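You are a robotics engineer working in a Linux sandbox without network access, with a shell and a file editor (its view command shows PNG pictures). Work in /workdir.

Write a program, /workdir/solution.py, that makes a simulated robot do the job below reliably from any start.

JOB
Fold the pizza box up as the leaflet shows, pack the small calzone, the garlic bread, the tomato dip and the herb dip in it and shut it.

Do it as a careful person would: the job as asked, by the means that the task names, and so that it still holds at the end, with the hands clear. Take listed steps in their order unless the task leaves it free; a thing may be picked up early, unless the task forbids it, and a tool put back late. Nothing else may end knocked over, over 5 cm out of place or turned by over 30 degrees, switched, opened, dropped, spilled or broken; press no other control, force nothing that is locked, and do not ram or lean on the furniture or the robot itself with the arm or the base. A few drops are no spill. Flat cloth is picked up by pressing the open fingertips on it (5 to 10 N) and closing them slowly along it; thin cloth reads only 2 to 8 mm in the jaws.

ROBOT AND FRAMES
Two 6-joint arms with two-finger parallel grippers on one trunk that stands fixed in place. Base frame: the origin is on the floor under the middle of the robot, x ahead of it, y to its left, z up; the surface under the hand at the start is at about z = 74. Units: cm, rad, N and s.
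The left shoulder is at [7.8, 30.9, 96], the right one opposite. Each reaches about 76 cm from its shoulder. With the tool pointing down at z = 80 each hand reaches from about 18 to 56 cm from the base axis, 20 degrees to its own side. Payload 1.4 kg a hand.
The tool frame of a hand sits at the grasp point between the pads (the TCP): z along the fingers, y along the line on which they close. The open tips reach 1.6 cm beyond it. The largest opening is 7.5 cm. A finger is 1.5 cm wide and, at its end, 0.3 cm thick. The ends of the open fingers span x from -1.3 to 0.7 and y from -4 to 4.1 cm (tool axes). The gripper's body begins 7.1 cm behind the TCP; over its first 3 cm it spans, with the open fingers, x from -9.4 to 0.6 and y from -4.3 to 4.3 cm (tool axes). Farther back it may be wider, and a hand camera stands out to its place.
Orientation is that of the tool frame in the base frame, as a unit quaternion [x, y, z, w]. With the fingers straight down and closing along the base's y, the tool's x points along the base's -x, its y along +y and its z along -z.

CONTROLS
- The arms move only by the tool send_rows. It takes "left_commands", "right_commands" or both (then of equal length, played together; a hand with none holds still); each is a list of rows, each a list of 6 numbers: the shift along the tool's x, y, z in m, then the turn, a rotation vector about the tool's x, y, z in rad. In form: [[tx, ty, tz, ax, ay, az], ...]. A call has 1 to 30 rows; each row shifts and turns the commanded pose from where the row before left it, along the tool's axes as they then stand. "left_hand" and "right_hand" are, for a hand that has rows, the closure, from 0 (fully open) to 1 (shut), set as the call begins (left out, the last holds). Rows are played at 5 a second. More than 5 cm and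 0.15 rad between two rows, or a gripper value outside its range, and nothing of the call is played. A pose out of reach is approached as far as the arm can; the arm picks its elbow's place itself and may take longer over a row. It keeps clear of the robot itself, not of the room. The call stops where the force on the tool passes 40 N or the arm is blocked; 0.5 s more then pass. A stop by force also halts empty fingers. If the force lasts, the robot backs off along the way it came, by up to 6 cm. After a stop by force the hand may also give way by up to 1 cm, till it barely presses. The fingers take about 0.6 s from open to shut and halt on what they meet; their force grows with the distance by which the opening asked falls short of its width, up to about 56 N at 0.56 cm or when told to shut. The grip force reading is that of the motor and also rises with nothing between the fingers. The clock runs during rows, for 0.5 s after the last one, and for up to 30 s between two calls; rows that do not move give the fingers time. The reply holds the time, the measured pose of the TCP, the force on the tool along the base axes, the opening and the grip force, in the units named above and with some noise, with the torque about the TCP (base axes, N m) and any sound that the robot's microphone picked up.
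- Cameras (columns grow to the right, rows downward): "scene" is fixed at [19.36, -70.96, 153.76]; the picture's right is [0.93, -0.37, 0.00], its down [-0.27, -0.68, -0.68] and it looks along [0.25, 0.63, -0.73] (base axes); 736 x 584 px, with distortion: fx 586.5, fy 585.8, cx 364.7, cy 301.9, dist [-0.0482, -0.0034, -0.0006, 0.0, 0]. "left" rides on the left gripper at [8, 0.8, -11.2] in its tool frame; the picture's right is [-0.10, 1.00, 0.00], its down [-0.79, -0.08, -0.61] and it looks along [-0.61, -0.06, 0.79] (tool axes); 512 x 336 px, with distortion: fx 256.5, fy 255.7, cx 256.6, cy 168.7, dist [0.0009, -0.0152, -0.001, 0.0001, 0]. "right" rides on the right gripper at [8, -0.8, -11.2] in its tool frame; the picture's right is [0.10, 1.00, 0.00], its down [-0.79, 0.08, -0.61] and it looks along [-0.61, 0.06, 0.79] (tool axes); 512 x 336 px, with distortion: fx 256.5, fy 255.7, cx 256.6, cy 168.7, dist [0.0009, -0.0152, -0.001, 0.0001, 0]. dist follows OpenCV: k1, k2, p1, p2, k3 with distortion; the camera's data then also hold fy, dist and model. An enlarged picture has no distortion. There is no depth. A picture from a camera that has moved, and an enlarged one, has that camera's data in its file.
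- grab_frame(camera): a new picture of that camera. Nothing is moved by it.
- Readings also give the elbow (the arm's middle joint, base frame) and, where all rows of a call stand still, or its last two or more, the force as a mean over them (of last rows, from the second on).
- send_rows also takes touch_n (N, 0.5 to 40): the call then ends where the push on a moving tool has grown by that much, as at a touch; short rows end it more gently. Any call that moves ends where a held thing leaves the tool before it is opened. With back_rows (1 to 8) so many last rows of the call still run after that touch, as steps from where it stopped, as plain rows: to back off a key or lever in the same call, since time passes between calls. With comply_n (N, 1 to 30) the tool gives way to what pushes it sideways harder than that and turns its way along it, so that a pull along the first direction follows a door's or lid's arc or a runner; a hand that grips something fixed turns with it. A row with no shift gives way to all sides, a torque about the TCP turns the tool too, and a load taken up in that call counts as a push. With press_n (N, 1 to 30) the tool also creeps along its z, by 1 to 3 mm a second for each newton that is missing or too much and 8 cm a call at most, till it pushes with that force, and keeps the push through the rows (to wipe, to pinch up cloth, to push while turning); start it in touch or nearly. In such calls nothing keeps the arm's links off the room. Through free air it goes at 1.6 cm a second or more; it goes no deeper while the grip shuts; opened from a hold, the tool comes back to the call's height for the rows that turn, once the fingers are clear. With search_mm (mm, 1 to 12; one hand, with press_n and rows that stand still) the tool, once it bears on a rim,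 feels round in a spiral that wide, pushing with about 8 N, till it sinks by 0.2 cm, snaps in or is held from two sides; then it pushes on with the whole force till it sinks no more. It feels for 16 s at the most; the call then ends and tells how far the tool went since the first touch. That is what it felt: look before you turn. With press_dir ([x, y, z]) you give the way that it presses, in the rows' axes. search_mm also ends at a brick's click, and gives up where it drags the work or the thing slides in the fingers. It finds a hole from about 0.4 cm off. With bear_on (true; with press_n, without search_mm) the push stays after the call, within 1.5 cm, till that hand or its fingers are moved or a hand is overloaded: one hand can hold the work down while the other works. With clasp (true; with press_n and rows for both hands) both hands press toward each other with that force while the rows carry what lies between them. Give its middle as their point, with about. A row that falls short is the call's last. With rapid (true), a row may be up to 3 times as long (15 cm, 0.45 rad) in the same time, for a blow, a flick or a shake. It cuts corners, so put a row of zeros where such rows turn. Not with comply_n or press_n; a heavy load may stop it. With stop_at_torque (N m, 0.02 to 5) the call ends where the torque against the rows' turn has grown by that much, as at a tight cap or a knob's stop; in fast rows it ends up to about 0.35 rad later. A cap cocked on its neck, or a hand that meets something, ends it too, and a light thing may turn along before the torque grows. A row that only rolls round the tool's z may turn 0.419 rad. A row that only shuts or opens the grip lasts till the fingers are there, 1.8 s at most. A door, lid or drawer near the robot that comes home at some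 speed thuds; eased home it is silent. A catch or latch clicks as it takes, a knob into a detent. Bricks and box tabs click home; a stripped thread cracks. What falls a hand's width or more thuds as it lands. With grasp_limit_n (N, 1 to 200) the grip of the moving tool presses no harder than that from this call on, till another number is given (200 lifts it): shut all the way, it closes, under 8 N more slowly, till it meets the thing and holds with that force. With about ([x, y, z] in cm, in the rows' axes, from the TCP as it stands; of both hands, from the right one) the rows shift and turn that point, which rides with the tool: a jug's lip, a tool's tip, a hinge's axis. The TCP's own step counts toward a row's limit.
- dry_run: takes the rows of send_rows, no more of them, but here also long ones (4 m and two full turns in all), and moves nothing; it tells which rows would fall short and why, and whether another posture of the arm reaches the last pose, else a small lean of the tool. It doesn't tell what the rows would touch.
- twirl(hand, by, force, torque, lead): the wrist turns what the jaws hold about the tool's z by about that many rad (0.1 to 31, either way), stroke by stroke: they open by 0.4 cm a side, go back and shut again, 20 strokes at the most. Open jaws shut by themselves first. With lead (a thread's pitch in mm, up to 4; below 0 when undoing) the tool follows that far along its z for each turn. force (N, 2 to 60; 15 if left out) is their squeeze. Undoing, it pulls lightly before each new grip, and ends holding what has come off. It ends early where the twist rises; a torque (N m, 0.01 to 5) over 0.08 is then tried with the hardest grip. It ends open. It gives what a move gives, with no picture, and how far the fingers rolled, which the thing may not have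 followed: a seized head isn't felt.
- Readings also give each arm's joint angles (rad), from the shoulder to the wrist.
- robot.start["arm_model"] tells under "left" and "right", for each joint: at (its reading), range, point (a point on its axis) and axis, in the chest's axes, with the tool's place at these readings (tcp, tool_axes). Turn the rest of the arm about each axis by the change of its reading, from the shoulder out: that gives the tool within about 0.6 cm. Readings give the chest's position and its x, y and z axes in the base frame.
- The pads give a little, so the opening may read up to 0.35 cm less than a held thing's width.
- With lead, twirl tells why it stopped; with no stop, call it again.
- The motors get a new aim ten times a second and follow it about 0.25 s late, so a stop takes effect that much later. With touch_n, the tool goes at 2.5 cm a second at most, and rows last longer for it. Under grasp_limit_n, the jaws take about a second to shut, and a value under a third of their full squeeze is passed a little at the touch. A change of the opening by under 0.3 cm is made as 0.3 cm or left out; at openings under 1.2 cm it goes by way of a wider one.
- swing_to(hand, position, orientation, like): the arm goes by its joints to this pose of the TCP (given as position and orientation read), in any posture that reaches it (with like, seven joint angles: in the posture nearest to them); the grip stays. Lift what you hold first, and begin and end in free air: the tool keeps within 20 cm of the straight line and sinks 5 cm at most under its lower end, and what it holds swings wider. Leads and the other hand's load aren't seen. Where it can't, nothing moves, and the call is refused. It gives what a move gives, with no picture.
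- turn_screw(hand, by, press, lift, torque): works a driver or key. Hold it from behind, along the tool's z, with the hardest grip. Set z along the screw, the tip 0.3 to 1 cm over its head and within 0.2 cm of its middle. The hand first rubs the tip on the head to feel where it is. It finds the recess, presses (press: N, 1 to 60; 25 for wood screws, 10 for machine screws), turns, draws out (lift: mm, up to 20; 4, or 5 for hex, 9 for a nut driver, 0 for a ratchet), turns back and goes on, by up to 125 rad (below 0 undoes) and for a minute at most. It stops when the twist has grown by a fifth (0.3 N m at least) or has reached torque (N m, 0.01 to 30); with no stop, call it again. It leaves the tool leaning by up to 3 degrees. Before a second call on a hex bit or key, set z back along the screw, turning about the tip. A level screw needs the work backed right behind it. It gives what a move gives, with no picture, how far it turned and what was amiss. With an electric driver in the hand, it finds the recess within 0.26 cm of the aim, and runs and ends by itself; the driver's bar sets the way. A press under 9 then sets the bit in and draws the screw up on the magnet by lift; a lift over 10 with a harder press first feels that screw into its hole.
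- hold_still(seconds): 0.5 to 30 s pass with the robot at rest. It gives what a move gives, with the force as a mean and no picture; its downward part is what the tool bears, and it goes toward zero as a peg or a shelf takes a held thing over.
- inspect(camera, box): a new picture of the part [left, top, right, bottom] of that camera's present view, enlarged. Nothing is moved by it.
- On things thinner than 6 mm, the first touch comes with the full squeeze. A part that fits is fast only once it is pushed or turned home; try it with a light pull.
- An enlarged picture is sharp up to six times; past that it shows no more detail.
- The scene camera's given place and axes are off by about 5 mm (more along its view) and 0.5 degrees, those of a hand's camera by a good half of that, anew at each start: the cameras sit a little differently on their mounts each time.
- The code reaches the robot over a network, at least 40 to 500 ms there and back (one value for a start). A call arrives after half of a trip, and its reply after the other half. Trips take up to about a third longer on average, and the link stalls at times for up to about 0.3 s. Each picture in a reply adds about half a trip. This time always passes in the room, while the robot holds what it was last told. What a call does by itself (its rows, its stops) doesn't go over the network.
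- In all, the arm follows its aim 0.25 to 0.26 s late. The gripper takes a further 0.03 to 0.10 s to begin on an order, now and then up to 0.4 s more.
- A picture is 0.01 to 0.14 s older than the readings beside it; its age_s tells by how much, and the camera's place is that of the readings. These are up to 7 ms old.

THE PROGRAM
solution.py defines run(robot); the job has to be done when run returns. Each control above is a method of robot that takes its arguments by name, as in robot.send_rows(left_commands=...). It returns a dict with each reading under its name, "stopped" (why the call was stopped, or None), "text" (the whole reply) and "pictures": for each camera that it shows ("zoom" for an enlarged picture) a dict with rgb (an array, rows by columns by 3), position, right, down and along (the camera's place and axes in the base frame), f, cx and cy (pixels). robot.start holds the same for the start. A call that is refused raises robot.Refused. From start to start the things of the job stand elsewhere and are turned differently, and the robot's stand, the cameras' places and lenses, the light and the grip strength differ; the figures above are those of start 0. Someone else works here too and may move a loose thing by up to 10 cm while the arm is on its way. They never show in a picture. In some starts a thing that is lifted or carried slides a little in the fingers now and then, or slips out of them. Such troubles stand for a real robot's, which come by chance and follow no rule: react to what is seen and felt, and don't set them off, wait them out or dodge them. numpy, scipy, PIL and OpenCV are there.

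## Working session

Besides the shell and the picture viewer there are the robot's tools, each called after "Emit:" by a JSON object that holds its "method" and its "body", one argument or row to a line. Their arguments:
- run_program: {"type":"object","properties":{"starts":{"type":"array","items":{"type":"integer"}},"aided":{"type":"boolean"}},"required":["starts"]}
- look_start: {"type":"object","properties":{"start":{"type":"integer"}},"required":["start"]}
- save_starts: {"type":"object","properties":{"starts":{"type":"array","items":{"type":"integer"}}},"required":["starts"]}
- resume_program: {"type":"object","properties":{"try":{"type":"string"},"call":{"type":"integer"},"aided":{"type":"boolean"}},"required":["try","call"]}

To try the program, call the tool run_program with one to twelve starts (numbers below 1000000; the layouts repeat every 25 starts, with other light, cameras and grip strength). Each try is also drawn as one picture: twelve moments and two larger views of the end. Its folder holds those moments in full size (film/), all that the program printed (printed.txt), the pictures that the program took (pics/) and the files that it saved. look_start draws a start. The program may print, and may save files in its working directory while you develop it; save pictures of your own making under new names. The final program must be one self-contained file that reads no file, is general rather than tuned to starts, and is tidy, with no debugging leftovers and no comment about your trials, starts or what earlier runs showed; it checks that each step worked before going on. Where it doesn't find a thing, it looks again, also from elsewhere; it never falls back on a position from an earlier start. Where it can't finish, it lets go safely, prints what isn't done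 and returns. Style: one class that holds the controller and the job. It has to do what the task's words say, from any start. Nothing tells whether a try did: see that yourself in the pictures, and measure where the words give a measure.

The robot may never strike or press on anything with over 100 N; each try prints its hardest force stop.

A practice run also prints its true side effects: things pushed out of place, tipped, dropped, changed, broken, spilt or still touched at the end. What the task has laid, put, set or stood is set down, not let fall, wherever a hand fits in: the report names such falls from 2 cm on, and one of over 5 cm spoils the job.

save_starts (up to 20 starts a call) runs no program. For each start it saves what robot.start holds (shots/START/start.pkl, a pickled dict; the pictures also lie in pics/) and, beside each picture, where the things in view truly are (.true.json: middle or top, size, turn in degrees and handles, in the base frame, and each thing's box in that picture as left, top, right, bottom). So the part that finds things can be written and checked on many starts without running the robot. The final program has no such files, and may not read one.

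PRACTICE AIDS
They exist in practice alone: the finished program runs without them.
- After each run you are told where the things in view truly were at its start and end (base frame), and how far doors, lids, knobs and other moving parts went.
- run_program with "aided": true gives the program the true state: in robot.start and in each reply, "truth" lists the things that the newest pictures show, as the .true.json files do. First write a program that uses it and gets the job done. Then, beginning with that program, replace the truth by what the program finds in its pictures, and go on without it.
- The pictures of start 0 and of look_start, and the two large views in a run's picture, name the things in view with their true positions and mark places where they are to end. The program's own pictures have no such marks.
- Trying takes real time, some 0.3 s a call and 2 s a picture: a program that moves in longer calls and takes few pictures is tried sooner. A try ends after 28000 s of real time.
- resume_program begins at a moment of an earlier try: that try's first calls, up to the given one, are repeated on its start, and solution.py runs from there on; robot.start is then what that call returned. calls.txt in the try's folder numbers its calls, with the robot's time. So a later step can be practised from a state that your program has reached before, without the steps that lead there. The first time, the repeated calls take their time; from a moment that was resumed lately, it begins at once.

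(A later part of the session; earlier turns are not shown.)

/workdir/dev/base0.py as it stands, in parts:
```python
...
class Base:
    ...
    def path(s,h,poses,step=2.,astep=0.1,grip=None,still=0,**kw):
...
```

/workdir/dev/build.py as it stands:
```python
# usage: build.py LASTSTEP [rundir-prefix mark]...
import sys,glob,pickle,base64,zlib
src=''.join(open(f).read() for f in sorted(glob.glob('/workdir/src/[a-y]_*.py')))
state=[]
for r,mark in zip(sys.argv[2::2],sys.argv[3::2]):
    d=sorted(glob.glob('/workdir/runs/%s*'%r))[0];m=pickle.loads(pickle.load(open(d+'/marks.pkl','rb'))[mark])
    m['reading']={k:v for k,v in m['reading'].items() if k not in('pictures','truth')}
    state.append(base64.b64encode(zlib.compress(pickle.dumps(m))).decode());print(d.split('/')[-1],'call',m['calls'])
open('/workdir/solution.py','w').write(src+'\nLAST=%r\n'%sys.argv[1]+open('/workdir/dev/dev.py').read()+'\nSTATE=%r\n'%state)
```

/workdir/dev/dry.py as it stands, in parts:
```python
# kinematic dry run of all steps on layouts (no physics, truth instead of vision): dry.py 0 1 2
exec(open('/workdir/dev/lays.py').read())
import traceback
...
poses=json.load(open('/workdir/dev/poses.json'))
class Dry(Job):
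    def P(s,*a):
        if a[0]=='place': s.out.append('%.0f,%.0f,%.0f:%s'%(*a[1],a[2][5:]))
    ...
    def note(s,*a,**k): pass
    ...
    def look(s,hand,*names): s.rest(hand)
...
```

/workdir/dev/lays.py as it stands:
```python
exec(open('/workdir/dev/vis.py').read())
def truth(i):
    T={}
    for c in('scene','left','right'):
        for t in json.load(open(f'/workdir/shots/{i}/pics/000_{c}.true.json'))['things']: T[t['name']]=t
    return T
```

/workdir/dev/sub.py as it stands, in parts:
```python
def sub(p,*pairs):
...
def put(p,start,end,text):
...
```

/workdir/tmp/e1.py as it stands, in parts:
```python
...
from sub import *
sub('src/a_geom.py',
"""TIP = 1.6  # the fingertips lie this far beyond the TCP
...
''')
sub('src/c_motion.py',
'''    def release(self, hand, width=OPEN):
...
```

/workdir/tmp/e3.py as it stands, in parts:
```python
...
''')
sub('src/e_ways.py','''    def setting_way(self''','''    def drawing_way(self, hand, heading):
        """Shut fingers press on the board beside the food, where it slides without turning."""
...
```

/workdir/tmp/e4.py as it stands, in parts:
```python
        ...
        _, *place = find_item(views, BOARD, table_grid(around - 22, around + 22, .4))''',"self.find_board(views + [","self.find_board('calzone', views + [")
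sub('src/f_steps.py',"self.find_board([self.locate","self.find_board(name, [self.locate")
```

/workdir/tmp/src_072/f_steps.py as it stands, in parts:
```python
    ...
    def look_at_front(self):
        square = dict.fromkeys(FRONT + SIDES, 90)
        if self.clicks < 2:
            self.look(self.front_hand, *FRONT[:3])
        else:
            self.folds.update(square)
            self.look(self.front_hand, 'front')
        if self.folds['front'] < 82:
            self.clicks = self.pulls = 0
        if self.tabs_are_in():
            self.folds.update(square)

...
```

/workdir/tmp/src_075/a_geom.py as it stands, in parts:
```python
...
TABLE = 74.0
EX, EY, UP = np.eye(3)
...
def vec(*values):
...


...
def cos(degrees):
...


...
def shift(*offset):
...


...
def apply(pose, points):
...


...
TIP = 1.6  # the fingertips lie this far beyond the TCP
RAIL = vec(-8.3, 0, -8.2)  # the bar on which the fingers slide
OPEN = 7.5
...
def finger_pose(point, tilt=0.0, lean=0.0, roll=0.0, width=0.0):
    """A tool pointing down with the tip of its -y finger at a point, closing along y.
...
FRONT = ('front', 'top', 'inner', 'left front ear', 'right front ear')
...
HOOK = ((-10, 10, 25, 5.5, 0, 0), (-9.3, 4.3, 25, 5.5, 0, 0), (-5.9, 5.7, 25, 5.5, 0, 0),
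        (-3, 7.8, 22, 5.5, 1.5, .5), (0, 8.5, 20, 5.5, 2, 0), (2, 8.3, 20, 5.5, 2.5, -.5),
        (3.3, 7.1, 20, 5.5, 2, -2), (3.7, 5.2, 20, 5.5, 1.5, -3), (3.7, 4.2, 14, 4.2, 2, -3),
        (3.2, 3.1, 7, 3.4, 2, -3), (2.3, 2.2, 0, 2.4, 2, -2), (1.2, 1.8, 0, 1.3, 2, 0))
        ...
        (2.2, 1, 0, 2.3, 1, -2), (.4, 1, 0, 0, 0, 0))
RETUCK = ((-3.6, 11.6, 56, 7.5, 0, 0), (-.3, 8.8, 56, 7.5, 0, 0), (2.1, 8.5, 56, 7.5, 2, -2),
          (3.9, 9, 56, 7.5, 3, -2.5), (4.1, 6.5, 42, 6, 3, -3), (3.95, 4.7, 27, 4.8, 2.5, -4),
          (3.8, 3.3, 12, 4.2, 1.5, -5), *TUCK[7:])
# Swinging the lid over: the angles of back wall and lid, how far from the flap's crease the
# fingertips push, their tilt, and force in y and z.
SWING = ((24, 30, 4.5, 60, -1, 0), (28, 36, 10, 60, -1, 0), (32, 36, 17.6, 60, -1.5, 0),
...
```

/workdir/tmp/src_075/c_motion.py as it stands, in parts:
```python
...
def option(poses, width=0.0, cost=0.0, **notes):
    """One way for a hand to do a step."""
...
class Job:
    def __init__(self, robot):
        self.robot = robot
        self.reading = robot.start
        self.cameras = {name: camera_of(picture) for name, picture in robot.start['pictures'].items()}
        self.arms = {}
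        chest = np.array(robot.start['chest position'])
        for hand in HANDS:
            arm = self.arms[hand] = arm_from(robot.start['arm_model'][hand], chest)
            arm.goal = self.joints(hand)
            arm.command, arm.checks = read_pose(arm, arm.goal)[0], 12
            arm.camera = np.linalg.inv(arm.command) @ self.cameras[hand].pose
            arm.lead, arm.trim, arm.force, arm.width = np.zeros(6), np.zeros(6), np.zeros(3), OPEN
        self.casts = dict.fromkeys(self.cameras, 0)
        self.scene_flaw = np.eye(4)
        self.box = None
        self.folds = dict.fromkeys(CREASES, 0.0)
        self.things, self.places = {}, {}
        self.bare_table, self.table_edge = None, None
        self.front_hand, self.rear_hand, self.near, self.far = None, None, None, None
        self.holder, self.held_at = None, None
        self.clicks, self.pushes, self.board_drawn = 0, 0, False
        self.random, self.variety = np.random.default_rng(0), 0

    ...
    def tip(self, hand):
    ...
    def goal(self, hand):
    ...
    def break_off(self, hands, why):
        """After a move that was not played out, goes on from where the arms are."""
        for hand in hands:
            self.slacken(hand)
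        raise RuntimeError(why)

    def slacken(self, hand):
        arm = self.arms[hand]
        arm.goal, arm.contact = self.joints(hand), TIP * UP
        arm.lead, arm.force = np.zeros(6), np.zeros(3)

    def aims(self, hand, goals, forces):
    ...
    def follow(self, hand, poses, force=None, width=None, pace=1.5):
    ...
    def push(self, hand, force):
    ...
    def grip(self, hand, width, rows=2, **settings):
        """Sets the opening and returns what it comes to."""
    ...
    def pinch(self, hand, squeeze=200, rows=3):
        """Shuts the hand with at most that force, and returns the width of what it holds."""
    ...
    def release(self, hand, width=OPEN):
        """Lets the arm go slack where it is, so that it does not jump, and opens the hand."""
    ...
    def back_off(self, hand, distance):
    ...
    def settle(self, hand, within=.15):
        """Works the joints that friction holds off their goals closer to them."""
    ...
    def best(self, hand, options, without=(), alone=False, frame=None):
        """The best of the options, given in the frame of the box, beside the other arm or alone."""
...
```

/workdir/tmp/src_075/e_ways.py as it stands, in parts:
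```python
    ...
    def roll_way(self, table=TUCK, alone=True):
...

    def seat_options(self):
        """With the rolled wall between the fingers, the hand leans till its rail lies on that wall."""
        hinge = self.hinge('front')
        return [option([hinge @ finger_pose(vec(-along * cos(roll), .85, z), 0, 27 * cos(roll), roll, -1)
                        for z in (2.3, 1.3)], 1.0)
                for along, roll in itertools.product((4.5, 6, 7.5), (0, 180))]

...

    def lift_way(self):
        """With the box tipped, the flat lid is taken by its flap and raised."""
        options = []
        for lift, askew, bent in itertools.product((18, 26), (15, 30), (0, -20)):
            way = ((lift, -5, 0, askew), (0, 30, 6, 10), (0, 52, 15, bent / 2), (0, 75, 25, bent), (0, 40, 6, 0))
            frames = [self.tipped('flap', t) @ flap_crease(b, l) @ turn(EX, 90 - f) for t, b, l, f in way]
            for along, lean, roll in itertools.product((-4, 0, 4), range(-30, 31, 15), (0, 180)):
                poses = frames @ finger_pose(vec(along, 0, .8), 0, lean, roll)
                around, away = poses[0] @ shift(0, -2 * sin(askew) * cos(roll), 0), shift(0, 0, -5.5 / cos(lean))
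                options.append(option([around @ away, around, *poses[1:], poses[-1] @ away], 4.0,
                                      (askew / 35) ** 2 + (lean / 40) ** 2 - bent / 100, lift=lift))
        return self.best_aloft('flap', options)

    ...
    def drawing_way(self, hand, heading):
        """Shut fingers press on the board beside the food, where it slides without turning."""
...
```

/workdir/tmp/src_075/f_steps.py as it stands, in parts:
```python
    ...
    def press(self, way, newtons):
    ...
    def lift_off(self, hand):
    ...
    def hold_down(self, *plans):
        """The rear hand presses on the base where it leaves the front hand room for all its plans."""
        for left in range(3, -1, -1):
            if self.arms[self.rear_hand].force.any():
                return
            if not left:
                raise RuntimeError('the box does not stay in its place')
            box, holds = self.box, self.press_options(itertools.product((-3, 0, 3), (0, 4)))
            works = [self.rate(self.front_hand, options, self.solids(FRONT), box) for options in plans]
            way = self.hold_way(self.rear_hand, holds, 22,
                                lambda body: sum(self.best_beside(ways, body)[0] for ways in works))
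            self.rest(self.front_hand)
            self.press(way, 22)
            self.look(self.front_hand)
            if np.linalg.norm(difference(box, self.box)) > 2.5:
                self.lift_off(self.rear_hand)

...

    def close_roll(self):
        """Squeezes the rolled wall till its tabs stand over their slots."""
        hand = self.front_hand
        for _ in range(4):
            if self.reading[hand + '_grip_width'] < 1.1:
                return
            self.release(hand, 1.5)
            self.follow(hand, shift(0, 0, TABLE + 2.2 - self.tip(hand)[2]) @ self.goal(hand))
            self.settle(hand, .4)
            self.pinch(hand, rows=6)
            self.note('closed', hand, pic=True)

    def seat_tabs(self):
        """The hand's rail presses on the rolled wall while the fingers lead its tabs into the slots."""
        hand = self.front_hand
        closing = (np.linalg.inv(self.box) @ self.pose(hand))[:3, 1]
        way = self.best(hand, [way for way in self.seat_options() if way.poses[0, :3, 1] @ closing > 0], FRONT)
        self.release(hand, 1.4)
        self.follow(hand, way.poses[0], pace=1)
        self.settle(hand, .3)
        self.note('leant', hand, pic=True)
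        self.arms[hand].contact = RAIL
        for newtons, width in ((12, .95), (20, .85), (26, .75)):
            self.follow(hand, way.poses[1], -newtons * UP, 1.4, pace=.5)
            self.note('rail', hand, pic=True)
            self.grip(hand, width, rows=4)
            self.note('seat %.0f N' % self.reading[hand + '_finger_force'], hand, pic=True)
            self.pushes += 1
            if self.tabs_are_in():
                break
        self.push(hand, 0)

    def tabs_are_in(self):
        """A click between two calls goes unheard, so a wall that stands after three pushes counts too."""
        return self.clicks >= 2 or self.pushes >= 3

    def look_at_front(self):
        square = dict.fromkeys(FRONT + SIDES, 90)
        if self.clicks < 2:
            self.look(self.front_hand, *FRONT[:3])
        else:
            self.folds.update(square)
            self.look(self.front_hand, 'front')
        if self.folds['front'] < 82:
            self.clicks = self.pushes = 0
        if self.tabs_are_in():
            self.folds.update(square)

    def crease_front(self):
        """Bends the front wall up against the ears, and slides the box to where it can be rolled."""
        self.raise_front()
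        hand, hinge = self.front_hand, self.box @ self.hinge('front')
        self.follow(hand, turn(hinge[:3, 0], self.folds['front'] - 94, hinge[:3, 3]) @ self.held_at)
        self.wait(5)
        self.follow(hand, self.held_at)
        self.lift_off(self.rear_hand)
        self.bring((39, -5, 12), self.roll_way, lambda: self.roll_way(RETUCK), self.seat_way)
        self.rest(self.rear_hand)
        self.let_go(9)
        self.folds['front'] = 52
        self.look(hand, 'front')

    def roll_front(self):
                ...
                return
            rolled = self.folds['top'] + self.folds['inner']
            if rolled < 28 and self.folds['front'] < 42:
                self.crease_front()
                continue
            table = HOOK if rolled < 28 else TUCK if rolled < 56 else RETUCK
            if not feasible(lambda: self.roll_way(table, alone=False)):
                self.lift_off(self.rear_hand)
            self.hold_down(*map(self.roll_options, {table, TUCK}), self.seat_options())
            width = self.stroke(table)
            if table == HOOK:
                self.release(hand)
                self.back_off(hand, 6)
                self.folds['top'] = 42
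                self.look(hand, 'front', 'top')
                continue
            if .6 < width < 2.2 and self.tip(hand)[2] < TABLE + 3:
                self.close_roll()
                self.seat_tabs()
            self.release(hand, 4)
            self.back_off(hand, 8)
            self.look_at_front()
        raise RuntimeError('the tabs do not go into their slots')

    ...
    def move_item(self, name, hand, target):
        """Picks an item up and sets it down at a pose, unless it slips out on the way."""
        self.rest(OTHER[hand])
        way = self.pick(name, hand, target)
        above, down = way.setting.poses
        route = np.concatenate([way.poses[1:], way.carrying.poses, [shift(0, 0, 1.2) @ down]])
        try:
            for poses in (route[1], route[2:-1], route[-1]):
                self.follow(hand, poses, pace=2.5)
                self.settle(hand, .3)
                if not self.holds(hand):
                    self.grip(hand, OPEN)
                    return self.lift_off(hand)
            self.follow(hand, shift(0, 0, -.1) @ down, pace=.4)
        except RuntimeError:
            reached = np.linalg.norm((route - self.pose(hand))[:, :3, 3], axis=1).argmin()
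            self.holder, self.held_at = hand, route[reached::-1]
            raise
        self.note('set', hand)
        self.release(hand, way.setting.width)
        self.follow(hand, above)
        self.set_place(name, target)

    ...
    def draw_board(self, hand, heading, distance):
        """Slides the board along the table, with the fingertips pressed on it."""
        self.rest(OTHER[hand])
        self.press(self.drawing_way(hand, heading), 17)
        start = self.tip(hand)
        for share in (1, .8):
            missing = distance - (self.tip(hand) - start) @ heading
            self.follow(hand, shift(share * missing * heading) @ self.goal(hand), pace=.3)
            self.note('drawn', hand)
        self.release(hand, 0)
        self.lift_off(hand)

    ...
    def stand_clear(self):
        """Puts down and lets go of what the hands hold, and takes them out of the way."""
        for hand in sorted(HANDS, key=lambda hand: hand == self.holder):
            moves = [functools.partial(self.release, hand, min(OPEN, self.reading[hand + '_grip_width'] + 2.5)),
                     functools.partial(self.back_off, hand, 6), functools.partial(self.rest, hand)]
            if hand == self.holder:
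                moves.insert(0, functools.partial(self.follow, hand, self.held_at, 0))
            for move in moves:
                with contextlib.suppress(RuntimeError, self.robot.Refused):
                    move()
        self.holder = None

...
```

```bash
cd /workdir && cat runs/073_*/log.txt | grep "^(" | grep -v "no way" | sed -E 's/#[0-9]+ //; s/ mv .*6s/ 6s/' | cut -c1-130 | head -70
```

```text
(0, 0, 0, 0) lean -40 fl1 z -0.00 -0.30(5N) -0.19(3N) 4.51/8.8 4.51/8.7 up 4.51/8.5 6s 4.51/8.5 4.51/8.2
(0, 0, -10, 0) lean -39 fl1 z -0.05 -0.30(4N) -0.24(0N) 4.65/5.4 4.65/5.7 up 4.65/5.3 6s 4.65/5.1 4.65/5.8
(0, 0, 10, 0) lean -39 fl1 z -0.03 -0.10(5N) -0.15(2N) 4.48/5.4 4.48/5.9 up 4.48/5.9 6s 4.44/5.1 4.44/5.1
(0, 0, 0, 0.5) lean -40 fl1 z 0.36 -0.27(6N) 0.30(1N) 4.62/5.7 4.62/5.7 up 4.62/6.0 6s 4.62/5.7 4.62/5.9
(0, 0, -10, 0.5) lean -39 fl1 z 0.14 -0.21(5N) 0.30(1N) 4.48/4.1 4.48/3.9 up 2.87/0.1 6s 2.90/0.5
(0, 0, 10, 0.5) lean -39 fl1 z 0.11 -0.16(7N) 0.37(-2N) 4.51/0.1 4.03/4.3 up 4.03/4.6 6s 2.76/0.0
(0, 0, 0, 1) lean -40 fl1 z -0.01 -0.17(5N) 0.62(1N) 4.44/3.1 4.34/4.4 up 2.94/0.0 6s 2.94/0.1
(0, 0, -20, 0) lean -41 fl1 z 0.26 -0.09(5N) -0.04(1N) 4.58/2.8 4.58/3.3 up 4.58/3.6 6s 4.58/2.4 4.58/3.0
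(0, 0, 20, 0) lean -41 fl1 z -0.03 -0.11(4N) -0.03(1N) 4.41/1.0 4.03/4.5 up 2.90/0.1 6s 2.90/0.0
(0, 0, 5, 0) lean -40 fl1 z -0.00 -0.12(5N) -0.06(2N) 4.44/5.1 4.09/6.9 up 4.09/7.2 6s 4.09/7.0 4.09/6.9
(1.5, 0, 0, 0) lean -40 fl1 z 0.07 -0.23(4N) -0.19(4N) 4.48/1.8 4.09/6.5 up 4.09/6.1 6s 4.09/6.0 4.09/5.7
(1.5, 0, -10, 0) lean -39 fl1 z 0.05 -0.24(5N) -0.20(2N) 4.41/2.0 4.06/5.8 up 4.06/6.2 6s 4.06/5.9 4.06/6.0
(1.5, 0, 8, 0) lean -40 fl1 z 0.36 -0.19(4N) -0.17(4N) 4.65/0.0 4.06/4.4 up 3.78/6.6 6s 3.78/6.3 3.74/5.8
(1.5, 20, 0, 0) lean -40 fl1 z 0.22 -0.29(4N) -0.25(3N) 4.44/2.1 3.60/8.1 up 3.57/5.2 6s 2.76/0.1
(1.5, 20, -10, 0) lean -39 fl1 z -0.08 -0.32(7N) -0.19(3N) 4.41/4.8 4.38/3.9 up 3.88/12.9 6s 2.83/0.1
(1.5, 20, 8, 0) lean -40 fl1 z 0.05 -0.12(6N) -0.21(5N) 4.44/0.6 4.06/4.8 up 4.06/5.1 6s 4.06/5.3 4.06/4.8
(2.5, 0, 0, 0) lean -40 fl1 z -0.09 -0.28(7N) -0.21(3N) 4.65/0.1 2.83/0.1 up 2.83/0.0 6s 2.83/0.1
(2.5, 0, -10, 0) lean -39 fl1 z -0.04 -0.26(7N) -0.20(4N) 4.65/0.1 3.46/6.9 up 2.76/0.1 6s 2.76/0.0
(2.5, 0, 8, 0) lean -40 fl1 z 0.10 -0.27(7N) -0.18(5N) 4.41/0.1 3.33/7.5 up 2.80/0.1 6s 2.80/0.0
(2.5, 22, 0, 0) lean -40 fl1 z -0.10 -0.23(5N) -0.13(2N) 4.55/0.0 3.88/6.1 up 3.88/5.6 6s 3.85/3.7 3.81/3.2
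(2.5, 22, -10, 0) lean -39 fl1 z -0.05 -0.25(4N) -0.17(3N) 4.41/0.5 3.36/7.1 up 2.94/0.0 6s 2.94/0.1
(2.5, 22, 8, 0) lean -40 fl1 z -0.07 -0.21(5N) -0.24(2N) 4.65/0.2 3.64/5.5 up 2.83/0.0 6s 2.83/0.2
(3.1, 30, 0, 0) lean -44 fl1 z 0.06 -0.19(5N) -0.24(0N) 4.41/0.0 2.76/0.2 up 2.76/0.1 6s 2.76/0.1
(3.1, 30, -10, 0) lean -43 fl1 z 0.12 -0.23(5N) -0.13(2N) 4.58/0.1 2.73/0.0 up 2.73/0.1 6s 2.73/0.0
(3.1, 30, 8, 0) lean -43 fl1 z -0.02 -0.19(6N) -0.15(2N) 4.69/0.1 2.83/0.0 up 2.83/0.0 6s 2.83/0.0
(0, 0, 0, 0) lean -4 fl1 z -0.04 -0.40(6N) -0.31(5N) 4.79/5.2 4.79/5.3 up 4.78/4.6 6s 4.78/4.7 4.78/4.6
(0, 0, -10, 0) lean 0 fl1 z 0.01 -0.28(4N) -0.19(4N) 4.66/6.1 4.66/5.7 up 4.66/5.7 6s 4.66/5.3 4.66/5.6
(0, 0, 10, 0) lean 0 fl1 z -0.05 -0.24(4N) -0.21(4N) 4.45/0.4 4.17/4.4 up 4.17/4.9 6s 4.17/5.0 4.17/5.3
(0, 0, 0, 0.5) lean 0 fl1 z -0.04 -0.28(5N) 0.20(-1N) 4.39/3.5 4.05/8.1 up 4.05/8.5 6s 4.05/8.3 4.05/8.7
(0, 0, -10, 0.5) lean 0 fl1 z -0.06 -0.28(5N) 0.20(0N) 4.40/3.5 3.76/8.5 up 2.81/0.3 6s 2.81/0.0
(0, 0, 10, 0.5) lean 0 fl1 z -0.14 -0.24(4N) 0.27(-2N) 4.61/0.1 3.74/7.8 up 2.70/0.2 6s 2.70/0.1
(0, 0, 0, 1) lean 0 fl1 z 0.11 -0.23(5N) 0.90(1N) 4.61/0.0 3.77/5.0 up 2.69/0.0 6s 2.69/0.0
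(0, 0, -20, 0) lean 0 fl1 z -0.10 -0.83(2N) -0.94(1N) 4.40/3.2 4.08/8.5 up 4.10/7.7 6s 4.10/7.8 4.28/4.7
(0, 0, 20, 0) lean -8 fl1 z -0.07 -0.19(5N) -0.08(4N) 4.67/0.0 3.72/5.7 up 3.72/6.0 6s 3.72/6.6 3.71/5.5
(0, 0, 5, 0) lean 0 fl1 z -0.06 -0.27(4N) -0.18(4N) 4.51/1.3 4.17/5.2 up 3.42/4.8 6s 3.42/4.4 3.43/5.8
(1.5, 0, 0, 0) lean 0 fl1 z -0.15 -0.27(4N) -0.19(4N) 4.42/1.9 4.06/6.8 up 4.05/6.9 6s 4.05/5.6 4.05/6.8
(1.5, 0, -10, 0) lean 0 fl1 z -0.15 -0.21(6N) -0.16(4N) 4.49/0.4 4.01/6.4 up 4.01/6.8 6s 4.01/5.9 4.01/6.5
(1.5, 0, 8, 0) lean 0 fl1 z -0.06 -0.24(4N) -0.22(3N) 4.35/2.4 4.20/3.7 up 4.20/2.4 6s 4.18/2.7 4.18/2.1
(1.5, 20, 0, 0) lean 0 fl1 z -0.06 -0.28(4N) -0.23(2N) 4.39/1.3 3.98/4.7 up 3.98/4.7 6s 3.98/5.0 3.98/4.8
(1.5, 20, -10, 0) lean 0 fl1 z -0.07 -0.24(5N) -0.14(4N) 4.39/2.2 4.01/6.3 up 4.03/6.7 6s 4.03/7.1 4.01/6.6
(1.5, 20, 8, 0) lean 0 fl1 z -0.02 -0.30(7N) -0.22(8N) 4.49/1.4 3.94/7.5 up 3.94/7.8 6s 3.94/8.4 3.94/7.5
(2.5, 0, 0, 0) lean 0 fl1 z -0.02 -0.26(4N) -0.18(2N) 4.40/0.1 3.83/4.9 up 3.71/4.4 6s 3.69/3.0 3.67/2.6
(2.5, 0, -10, 0) lean 0 fl1 z 0.03 -0.20(4N) -0.12(3N) 4.40/0.4 3.72/6.6 up 3.74/6.5 6s 3.74/6.3 3.74/7.4
(2.5, 0, 8, 0) lean 0 fl1 z 0.02 -0.26(6N) -0.18(4N) 4.39/0.0 3.60/6.6 up 3.59/5.4 6s 3.54/3.0 3.54/3.4
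(2.5, 22, 0, 0) lean 0 fl1 z 0.14 -0.29(7N) -0.21(6N) 4.44/0.2 3.76/7.8 up 3.76/8.2 6s 3.76/7.9 3.76/8.6
(2.5, 22, -10, 0) lean 0 fl1 z -0.02 -0.14(4N) -0.05(3N) 4.66/0.0 3.72/6.0 up 3.71/4.7 6s 2.91/0.2
(2.5, 22, 8, 0) lean 0 fl1 z -0.12 -0.17(5N) -0.16(5N) 4.49/0.2 3.81/5.1 up 3.77/4.0 6s 2.72/0.0
(3.1, 30, 0, 0) lean -0 fl1 z -0.16 -0.24(5N) -0.19(4N) 4.44/0.6 2.92/6.0 up 2.91/5.6 6s 2.82/0.0
(3.1, 30, -10, 0) lean -0 fl1 z -0.09 -0.20(6N) -0.16(3N) 4.40/0.0 2.98/6.9 up 2.84/0.1 6s 2.84/0.1
(3.1, 30, 8, 0) lean -0 fl1 z 0.08 -0.18(3N) -0.11(4N) 4.40/0.0 2.82/7.2 up 2.82/6.6 6s 2.79/4.3 2.70/0.1
(0, 0, 0, 0) lean -8 fl1 z -0.30 -0.33(6N) -0.27(6N) 4.59/5.7 4.59/5.5 up 4.59/5.6 6s 4.59/5.1 4.59/5.6
(0, 0, -10, 0) lean 0 fl1 z -0.11 -0.28(5N) -0.27(4N) 4.50/1.7 4.00/4.2 up 4.00/3.6 6s 4.00/4.0 4.00/3.5
(0, 0, 10, 0) lean -4 fl1 z -0.22 -0.28(5N) -0.21(4N) 4.68/0.0 3.88/7.1 up 2.85/0.1 6s 2.85/0.0
(0, 0, 0, 0.5) lean 0 fl1 z -0.30 -0.31(6N) 0.14(1N) 4.34/1.4 3.88/5.8 up 2.79/0.1 6s 2.79/0.6
(0, 0, -10, 0.5) lean 0 fl1 z 0.10 -1.20(2N) -1.01(-0N) 4.34/2.4 3.91/6.4 up 3.91/6.7 6s 3.91/6.5 3.91/6.5
(0, 0, 10, 0.5) lean -4 fl1 z -0.12 -0.30(6N) 0.24(-1N) 4.59/0.1 3.69/6.3 up 2.94/0.1 6s 2.94/0.1
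(0, 0, 0, 1) lean 0 fl1 z -0.23 -0.26(6N) 0.76(1N) 4.68/0.0 3.81/4.5 up 2.70/0.0 6s 2.70/0.0
(0, 0, -20, 0) lean 0 fl1 z -0.11 -0.14(6N) -0.12(4N) 4.65/0.0 3.94/4.8 up 3.94/4.2 6s 2.88/0.1
(0, 0, 20, 0) lean 11 fl1 z -0.13 -0.24(7N) -0.13(6N) 4.68/0.0 3.81/3.8 up 3.81/3.9 6s 3.81/4.1 3.78/3.6
(0, 0, 5, 0) lean -4 fl1 z -0.27 -0.27(5N) -0.29(4N) 4.43/1.2 4.03/4.5 up 3.88/6.3 6s 3.88/5.6 3.88/5.5
(1.5, 0, 0, 0) lean 0 fl1 z -0.25 -0.30(5N) -0.30(6N) 4.65/0.0 3.88/5.5 up 3.84/5.1 6s 3.84/4.7 3.84/4.5
(1.5, 0, -10, 0) lean 0 fl1 z -0.21 -0.24(6N) -0.22(2N) 4.40/0.2 3.75/6.0 up 3.75/6.4 6s 3.75/6.7 3.75/5.9
(1.5, 0, 8, 0) lean -4 fl1 z -0.18 -0.26(6N) -0.21(5N) 4.40/0.6 3.94/3.8 up 3.94/3.9 6s 3.94/3.9 3.94/4.1
(1.5, 20, 0, 0) lean -0 fl1 z -0.07 -0.33(4N) -0.29(5N) 4.46/0.7 4.12/3.9 up 4.00/3.1 6s 4.00/2.4 4.00/2.5
(1.5, 20, -10, 0) lean 0 fl1 z -0.07 -0.31(6N) -0.25(5N) 4.40/0.9 3.97/4.6 up 3.97/4.6 6s 3.97/4.3 3.97/4.4
(1.5, 20, 8, 0) lean -4 fl1 z -0.19 -0.24(7N) -0.20(7N) 4.62/0.1 3.84/7.0 up 3.84/7.8 6s 3.84/7.3 3.84/7.2
(2.5, 0, 0, 0) lean 0 fl1 z -0.27 -0.25(4N) -0.27(4N) 4.40/0.2 3.69/3.4 up 2.82/0.1 6s 2.82/0.0
(2.5, 0, -10, 0) lean 0 fl1 z -0.27 -0.29(6N) -0.28(6N) 4.68/0.0 3.56/5.5 up 3.56/4.0 6s 3.63/2.9 3.63/2.2
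(2.5, 0, 8, 0) lean -4 fl1 z -0.24 -0.29(6N) -0.24(5N) 4.37/0.0 3.53/5.9 up 3.53/6.0 6s 3.53/6.8 3.53/5.9
(2.5, 22, 0, 0) lean -0 fl1 z -0.26 -0.31(5N) -0.30(7N) 4.40/0.0 3.35/7.0 up 3.38/8.0 6s 3.38/7.8 3.38/7.5
```

```bash
cd /workdir && cat > tmp/e15a.py <<'EOF'
import sys; sys.path.insert(0,'/workdir/dev')
from sub import sub, put
put('src/a_geom.py', "RETUCK = (", "# Swinging the lid over", '''RETUCK = ((-3.6, 11.6, 56, 7.5, 0, 0), (-.3, 8.8, 56, 7.5, 0, 0), (2.1, 8.5, 56, 7.5, 2, -2),
          (3.9, 9, 56, 7.5, 3, -2.5), (3.9, 7.7, 49, 6.5, 3, -2), (3.8, 6.5, 42, 5.6, 3, -2),
          (3.6, 4.9, 28, 4.5, 2.5, -2), (3.2, 3.6, 15, 3.7, 2, -2), (2.5, 2.6, 6, 2.8, 1.5, -2),
          (1.6, 2, 0, 1.8, 1, -2), (.4, 1.6, 0, 0, 0, 0))
''')
put('src/f_steps.py', "    def close_roll(self):", "    def look_at_front(self):", '''    def seat_tabs(self):
        """With the rolled wall lightly between the fingers, draws it down till the tabs click.

        Where that is not enough, the hand leans over, so that its rail presses on the wall too.
        """
        hand = self.front_hand
        for _ in range(12):
            self.release(hand, 1.5)
            pose = self.goal(hand)
            if self.pulls >= 3:
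                with contextlib.suppress(RuntimeError):
                    pose = self.leaning_way().poses[0]
            self.follow(hand, shift(0, 0, TABLE + 2.2 - apply(pose, TIP * UP)[2]) @ pose)
            self.settle(hand, .4)
            width = self.pinch(hand, 8, rows=8)
            self.note('held %.1f N' % self.reading[hand + '_finger_force'], hand, pic=True)
            if width > 1.15:
                self.pinch(hand, rows=6)
                continue
            along, _, height = apply(np.linalg.inv(self.box) @ self.pose(hand), RAIL)
            if abs(along) < 9 and height < 8.8:
                self.arms[hand].contact = RAIL
                self.P('rail at %.1f %.1f' % (along, height))
            newtons = np.linspace(10, 42, 16).clip(max=30)
            self.follow(hand, [self.goal(hand)] * len(newtons), np.outer(newtons, -UP))
            self.note('seat', hand, pic=True)
            self.pulls += 1
            if self.tabs_are_in():
                return

    def tabs_are_in(self):
        """A click between two calls goes unheard, so a wall that stands after seven pulls counts too."""
        return self.clicks >= 2 or self.pulls >= 7

''')
sub('src/f_steps.py', "self.clicks = self.pushes = 0", "self.clicks = self.pulls = 0",
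'''            if table == HOOK:
                self.release(hand)
                self.back_off(hand, 6)
                self.folds['top'] = 42
                self.look(hand, 'front', 'top')
                continue
            if .6 < width < 2.2 and self.tip(hand)[2] < TABLE + 3:
                self.close_roll()
                self.seat_tabs()
            self.release(hand, 4)
''', '''            if .6 < width < 2.2 and self.tip(hand)[2] < TABLE + 4:
                self.seat_tabs()
            elif table == HOOK:
                self.release(hand)
                self.back_off(hand, 6)
                self.folds['top'] = 42
                self.look(hand, 'front', 'top')
                continue
            elif width > 2.2:
                self.lift_off(self.rear_hand)
            self.release(hand, OPEN if width > 2.2 else 4)
''',
"holds, 22,", "holds, 19,", "self.press(way, 22)", "self.press(way, 19)",
'''            self.slacken(hand)
        self.grip(hand, size - .85, rows=8, grasp_limit_n=item.squeeze + 1)
        width = self.grip(hand, size - 2, rows=8, grasp_limit_n=item.squeeze)
''', '''            self.slacken(hand)
            self.push(hand, -3 * UP)
        self.grip(hand, size - .85, rows=8, grasp_limit_n=item.squeeze + 1)
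        width = self.grip(hand, size - 2, rows=8, grasp_limit_n=item.squeeze)
        if self.reading[hand + '_finger_force'] < 3.7:
            self.note('weak %.1f N' % self.reading[hand + '_finger_force'], hand)
            self.grip(hand, width - .35, rows=8, grasp_limit_n=item.squeeze + 2)
''',
"self.follow(hand, poses, pace=2.5)\n                self.settle(hand, .3)\n                if not self.holds", "self.follow(hand, poses, 0, pace=2.5)\n                self.settle(hand, .3)\n                if not self.holds",
'''        self.press(self.drawing_way(hand, heading), 17)
        start = self.tip(hand)
        for share in (1, .8):
            missing = distance - (self.tip(hand) - start) @ heading
            self.follow(hand, shift(share * missing * heading) @ self.goal(hand), pace=.3)
''', '''        self.press(self.drawing_way(hand, heading), 21)
        start, force = self.tip(hand), 3 * heading - 21 * UP
        for share in (.5, .8, .8):
            missing = distance - (self.tip(hand) - start) @ heading
            self.follow(hand, shift(share * missing * heading) @ self.goal(hand), force, pace=.3)
''',
'''            moves = [functools.partial(self.release, hand, min(OPEN, self.reading[hand + '_grip_width'] + 2.5)),
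                     functools.partial(self.back_off, hand, 6), functools.partial(self.rest, hand)]
''', '''            moves = [functools.partial(self.release, hand, min(OPEN, self.reading[hand + '_grip_width'] + 3.5)),
                     functools.partial(self.back_off, hand, 6), functools.partial(self.lift_off, hand),
                     functools.partial(self.rest, hand)]
''')
sub('src/c_motion.py', "self.clicks, self.pushes, self.board_drawn = 0, 0, False", "self.clicks, self.pulls, self.board_drawn = 0, 0, 0")
put('src/e_ways.py', "    def seat_options(self):", "    def lift_way(self):", '''    def leaning_options(self):
        """With the rolled wall between the fingers, the hand leans till its rail is just over it."""
        hinge = self.hinge('front')
        return [option([hinge @ finger_pose(vec(-along * cos(roll), .85, z), 0, 23 * cos(roll), roll, -1)
                        for z in (2.2, 1.3)], 1.0)
                for along, roll in itertools.product((4.5, 6), (0, 180))]

    def leaning_way(self):
        closing = (np.linalg.inv(self.box) @ self.pose(self.front_hand))[:3, 1]
        options = [way for way in self.leaning_options() if way.poses[0, :3, 1] @ closing > 0]
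        return self.best(self.front_hand, options, FRONT)

''')
sub('src/f_steps.py', ", self.seat_options())", ", self.leaning_options())",
"lambda: self.roll_way(RETUCK), self.seat_way)", "lambda: self.roll_way(RETUCK),\n                   lambda: self.best(hand, self.leaning_options(), FRONT, alone=True))")
EOF
cat dev/sub.py; python3 tmp/e15a.py && grep -n "pushes\|seat_way\|seat_options\|close_roll" src/*.py dev/dry.py; cat dev/dry.py
```

```text
def sub(p,*pairs):
    p='/workdir/'+p;s=open(p).read()
    for a,b in zip(pairs[::2],pairs[1::2]):
        assert s.count(a)==1,(a,s.count(a));s=s.replace(a,b)
    open(p,'w').write(s)
def put(p,start,end,text):
    p='/workdir/'+p;s=open(p).read();a=s.index(start);b=s.index(end,a+1) if end else len(s)
    open(p,'w').write(s[:a]+text+s[b:])
src/c_motion.py:167:        way, pushes = [], []
src/c_motion.py:173:                pushes.append(forces[k] + change * share)
src/c_motion.py:174:        return self.aims(hand, solve_true(arm, way), pushes)
# kinematic dry run of all steps on layouts (no physics, truth instead of vision): dry.py 0 1 2
exec(open('/workdir/dev/lays.py').read())
import traceback
EDGE=[25,18,17,17,21,21,19,25,30,22,25,25,30,25,21,29,29,27,19,31,25,25,23,30,24]
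EDGE[22]=30.5;EDGE[23]=25;EDGE[24]=24
LEAF=[(63.5,-8,2),(63.5,-17,13),(60.4,2,1),(61.5,-5,-4),(65,-1.5,-5),(61,4.6,3),(61,-15,8),(69,-17,13),(65.6,6.6,-10),(71.4,-6,-8),(66.7,10.5,-11),(70,2,0),(71.5,-5,5),(68.6,6,-4),(60.4,13,9),(75.7,17,9),(76.5,4.6,1),(67,-10,-8),(64.7,-15.6,1),(70.5,-15,2),(62.3,-9.7,4),(68.8,10.5,-12),(72,-9,-7),(64.3,-5,-13),(61.3,6,-1)]
poses=json.load(open('/workdir/dev/poses.json'))
class Dry(Job):
    def P(s,*a):
        if a[0]=='place': s.out.append('%.0f,%.0f,%.0f:%s'%(*a[1],a[2][5:]))
        if a[0] in('brace',) or a[0][:4]=='hold': s.out.append(' '.join(str(np.round(x,1)) if not isinstance(x,str) else x for x in a))
        if a[0]=='carry': s.out.append('%s[%s]z%.0f'%(a[1][:2],a[2],a[3].max()))
    def note(s,*a,**k): pass
    def call(s,*a,**k): return {'stopped':None,'text':''}
    def send(s,aims,**k):
        for h in aims:
            q=np.zeros(7);q[JOINTS]=s.arms[h].goal;s.reading[h+'_joint angles']=q
            s.reading[h+'_grip_width']=max(4.8 if s.item else .9,s.arms[h].width);s.reading[h+'_finger_force']=5
    def look(s,hand,*names): s.rest(hand)
    def seat_tabs(s): s.clicks=2;Job.seat_tabs(s)
    def view(s,*a): pass
    def find_board(s,*a): pass
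    def draw_board(s,h,d,l):
        Job.draw_board(s,h,d,l);s.out.append('DRAW')
        for n in ['board']+s.on_board(): s.set_place(n,shift(d*l*.9)@s.places[n])
    def spot(s,name,v): return s.places[name]
    def locate(s,name,hand): s.vantages(hand,[s.places[name][:3,3]],(24,34),30)
    def move_item(s,*a):
        s.item=True;r=Job.move_item(s,*a);s.item=False;return r
    def calibrate(s):
        i=s.i;b=poses[str(i)];s.box=on_table(b[0],b[1],np.degrees(b[2]));s.table_edge=EDGE[i];s.item=False
        s.bare_table=GRID[...,1]>-62
        s.things['leaflet']=block(on_table(*LEAF[i])@LEAFLET_LEAN,(-.3,-21.5,-10),(18,21.5,30))
        s.rear_hand,s.front_hand=s.near,s.far=HANDS if s.box[1,1]>0 else HANDS[::-1]
    def find_things(s):
        T=truth(s.i);T['calzone']=T['small calzone'];T.setdefault('tomato dip',dict(centre=[60,-35],yaw=0))
        for n in ITEMS: s.set_place(n,shift(0,0,'dip' not in n)@on_table(*T[n]['centre'][:2],T[n]['yaw']))
        s.set_place('board',on_table(*(s.places['calzone']+s.places['garlic bread'])[:2,3]/2,T['calzone']['yaw']))
def make(i):
    s=Dry(SimpleNamespace(start=pickle.load(open(f"/workdir/shots/{i}/start.pkl","rb"))));s.i=i;s.out=[];return s
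for i in map(int,sys.argv[1:]):
    s=Dry(SimpleNamespace(start=pickle.load(open(f'/workdir/shots/{i}/start.pkl','rb'))));s.i=i;s.out=[];t=time.time()
    try:
        for w,st,_ in s.steps(): st()
    except Exception:
        tb=traceback.format_exc().split('\n');s.out.append('FAIL '+' '.join([l.split(' in ')[-1] for l in tb if 'File' in l][1:])+' '+tb[-2][-60:])
    print(i,*s.out,'%.0fs'%(time.time()-t),flush=True)
```

```bash
cd /workdir && export OMP_NUM_THREADS=1 && python3 dev/build.py shut && (python3 dev/dry.py 21 & python3 dev/dry.py 22; wait) | cut -c1-400 && cp -r src tmp/src_076
```

```text
22 hold 3.2 44,9,154:3.7+0.0 44,9,174:2.4+0.0 39,9,178:3.5+0.0 42,3,159:1.5+0.0 42,3,159:2.3+0.0 hold 1.2 hold 1.2 hold 0.5 40,5,176:0.5+0.0 hold 1.5 42,3,160:0.6+0.0 42,3,160:1.1+0.0 43,14,165:1.5+0.0 43,17,161:0.0+0.0 42,20,163:0.9+0.0 42,10,167:0.4+0.0 40,12,175:0.7+0.0 ca[0.2 2.4 4.2]z10 ga[2.4 4.8 4.0]z10 to[0.0 3.2 6.3]z21 he[1.4 1.8 3.5]z13 brace 0.1 [-0.2  0.9  1.7  0.8  0.6 -0.3] 31s
21 he[0.0 0.0 1.3]z5 to[0.0 0.0 1.3]z5 hold 0.0 39,-9,18:2.0+0.0 44,-9,6:2.4+0.0 39,-9,10:1.4+0.0 39,-3,21:1.1+0.0 42,-0,21:2.4+0.0 hold 1.2 hold 1.2 hold 0.4 39,-5,8:0.2+0.0 hold 1.4 39,-3,20:0.8+0.0 39,-3,20:0.3+0.0 43,-14,15:1.5+0.0 43,-17,19:0.0+0.0 44,-20,17:0.8+0.0 40,-12,13:0.4+0.0 40,-12,5:0.7+0.0 DRAW ga[0.7 2.3 4.4]z12 ca[5.4 4.3 4.5]z16 to[0.0 1.7 2.3]z10 he[0.0 2.1 2.3]z10 brace 0.1 [-
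```

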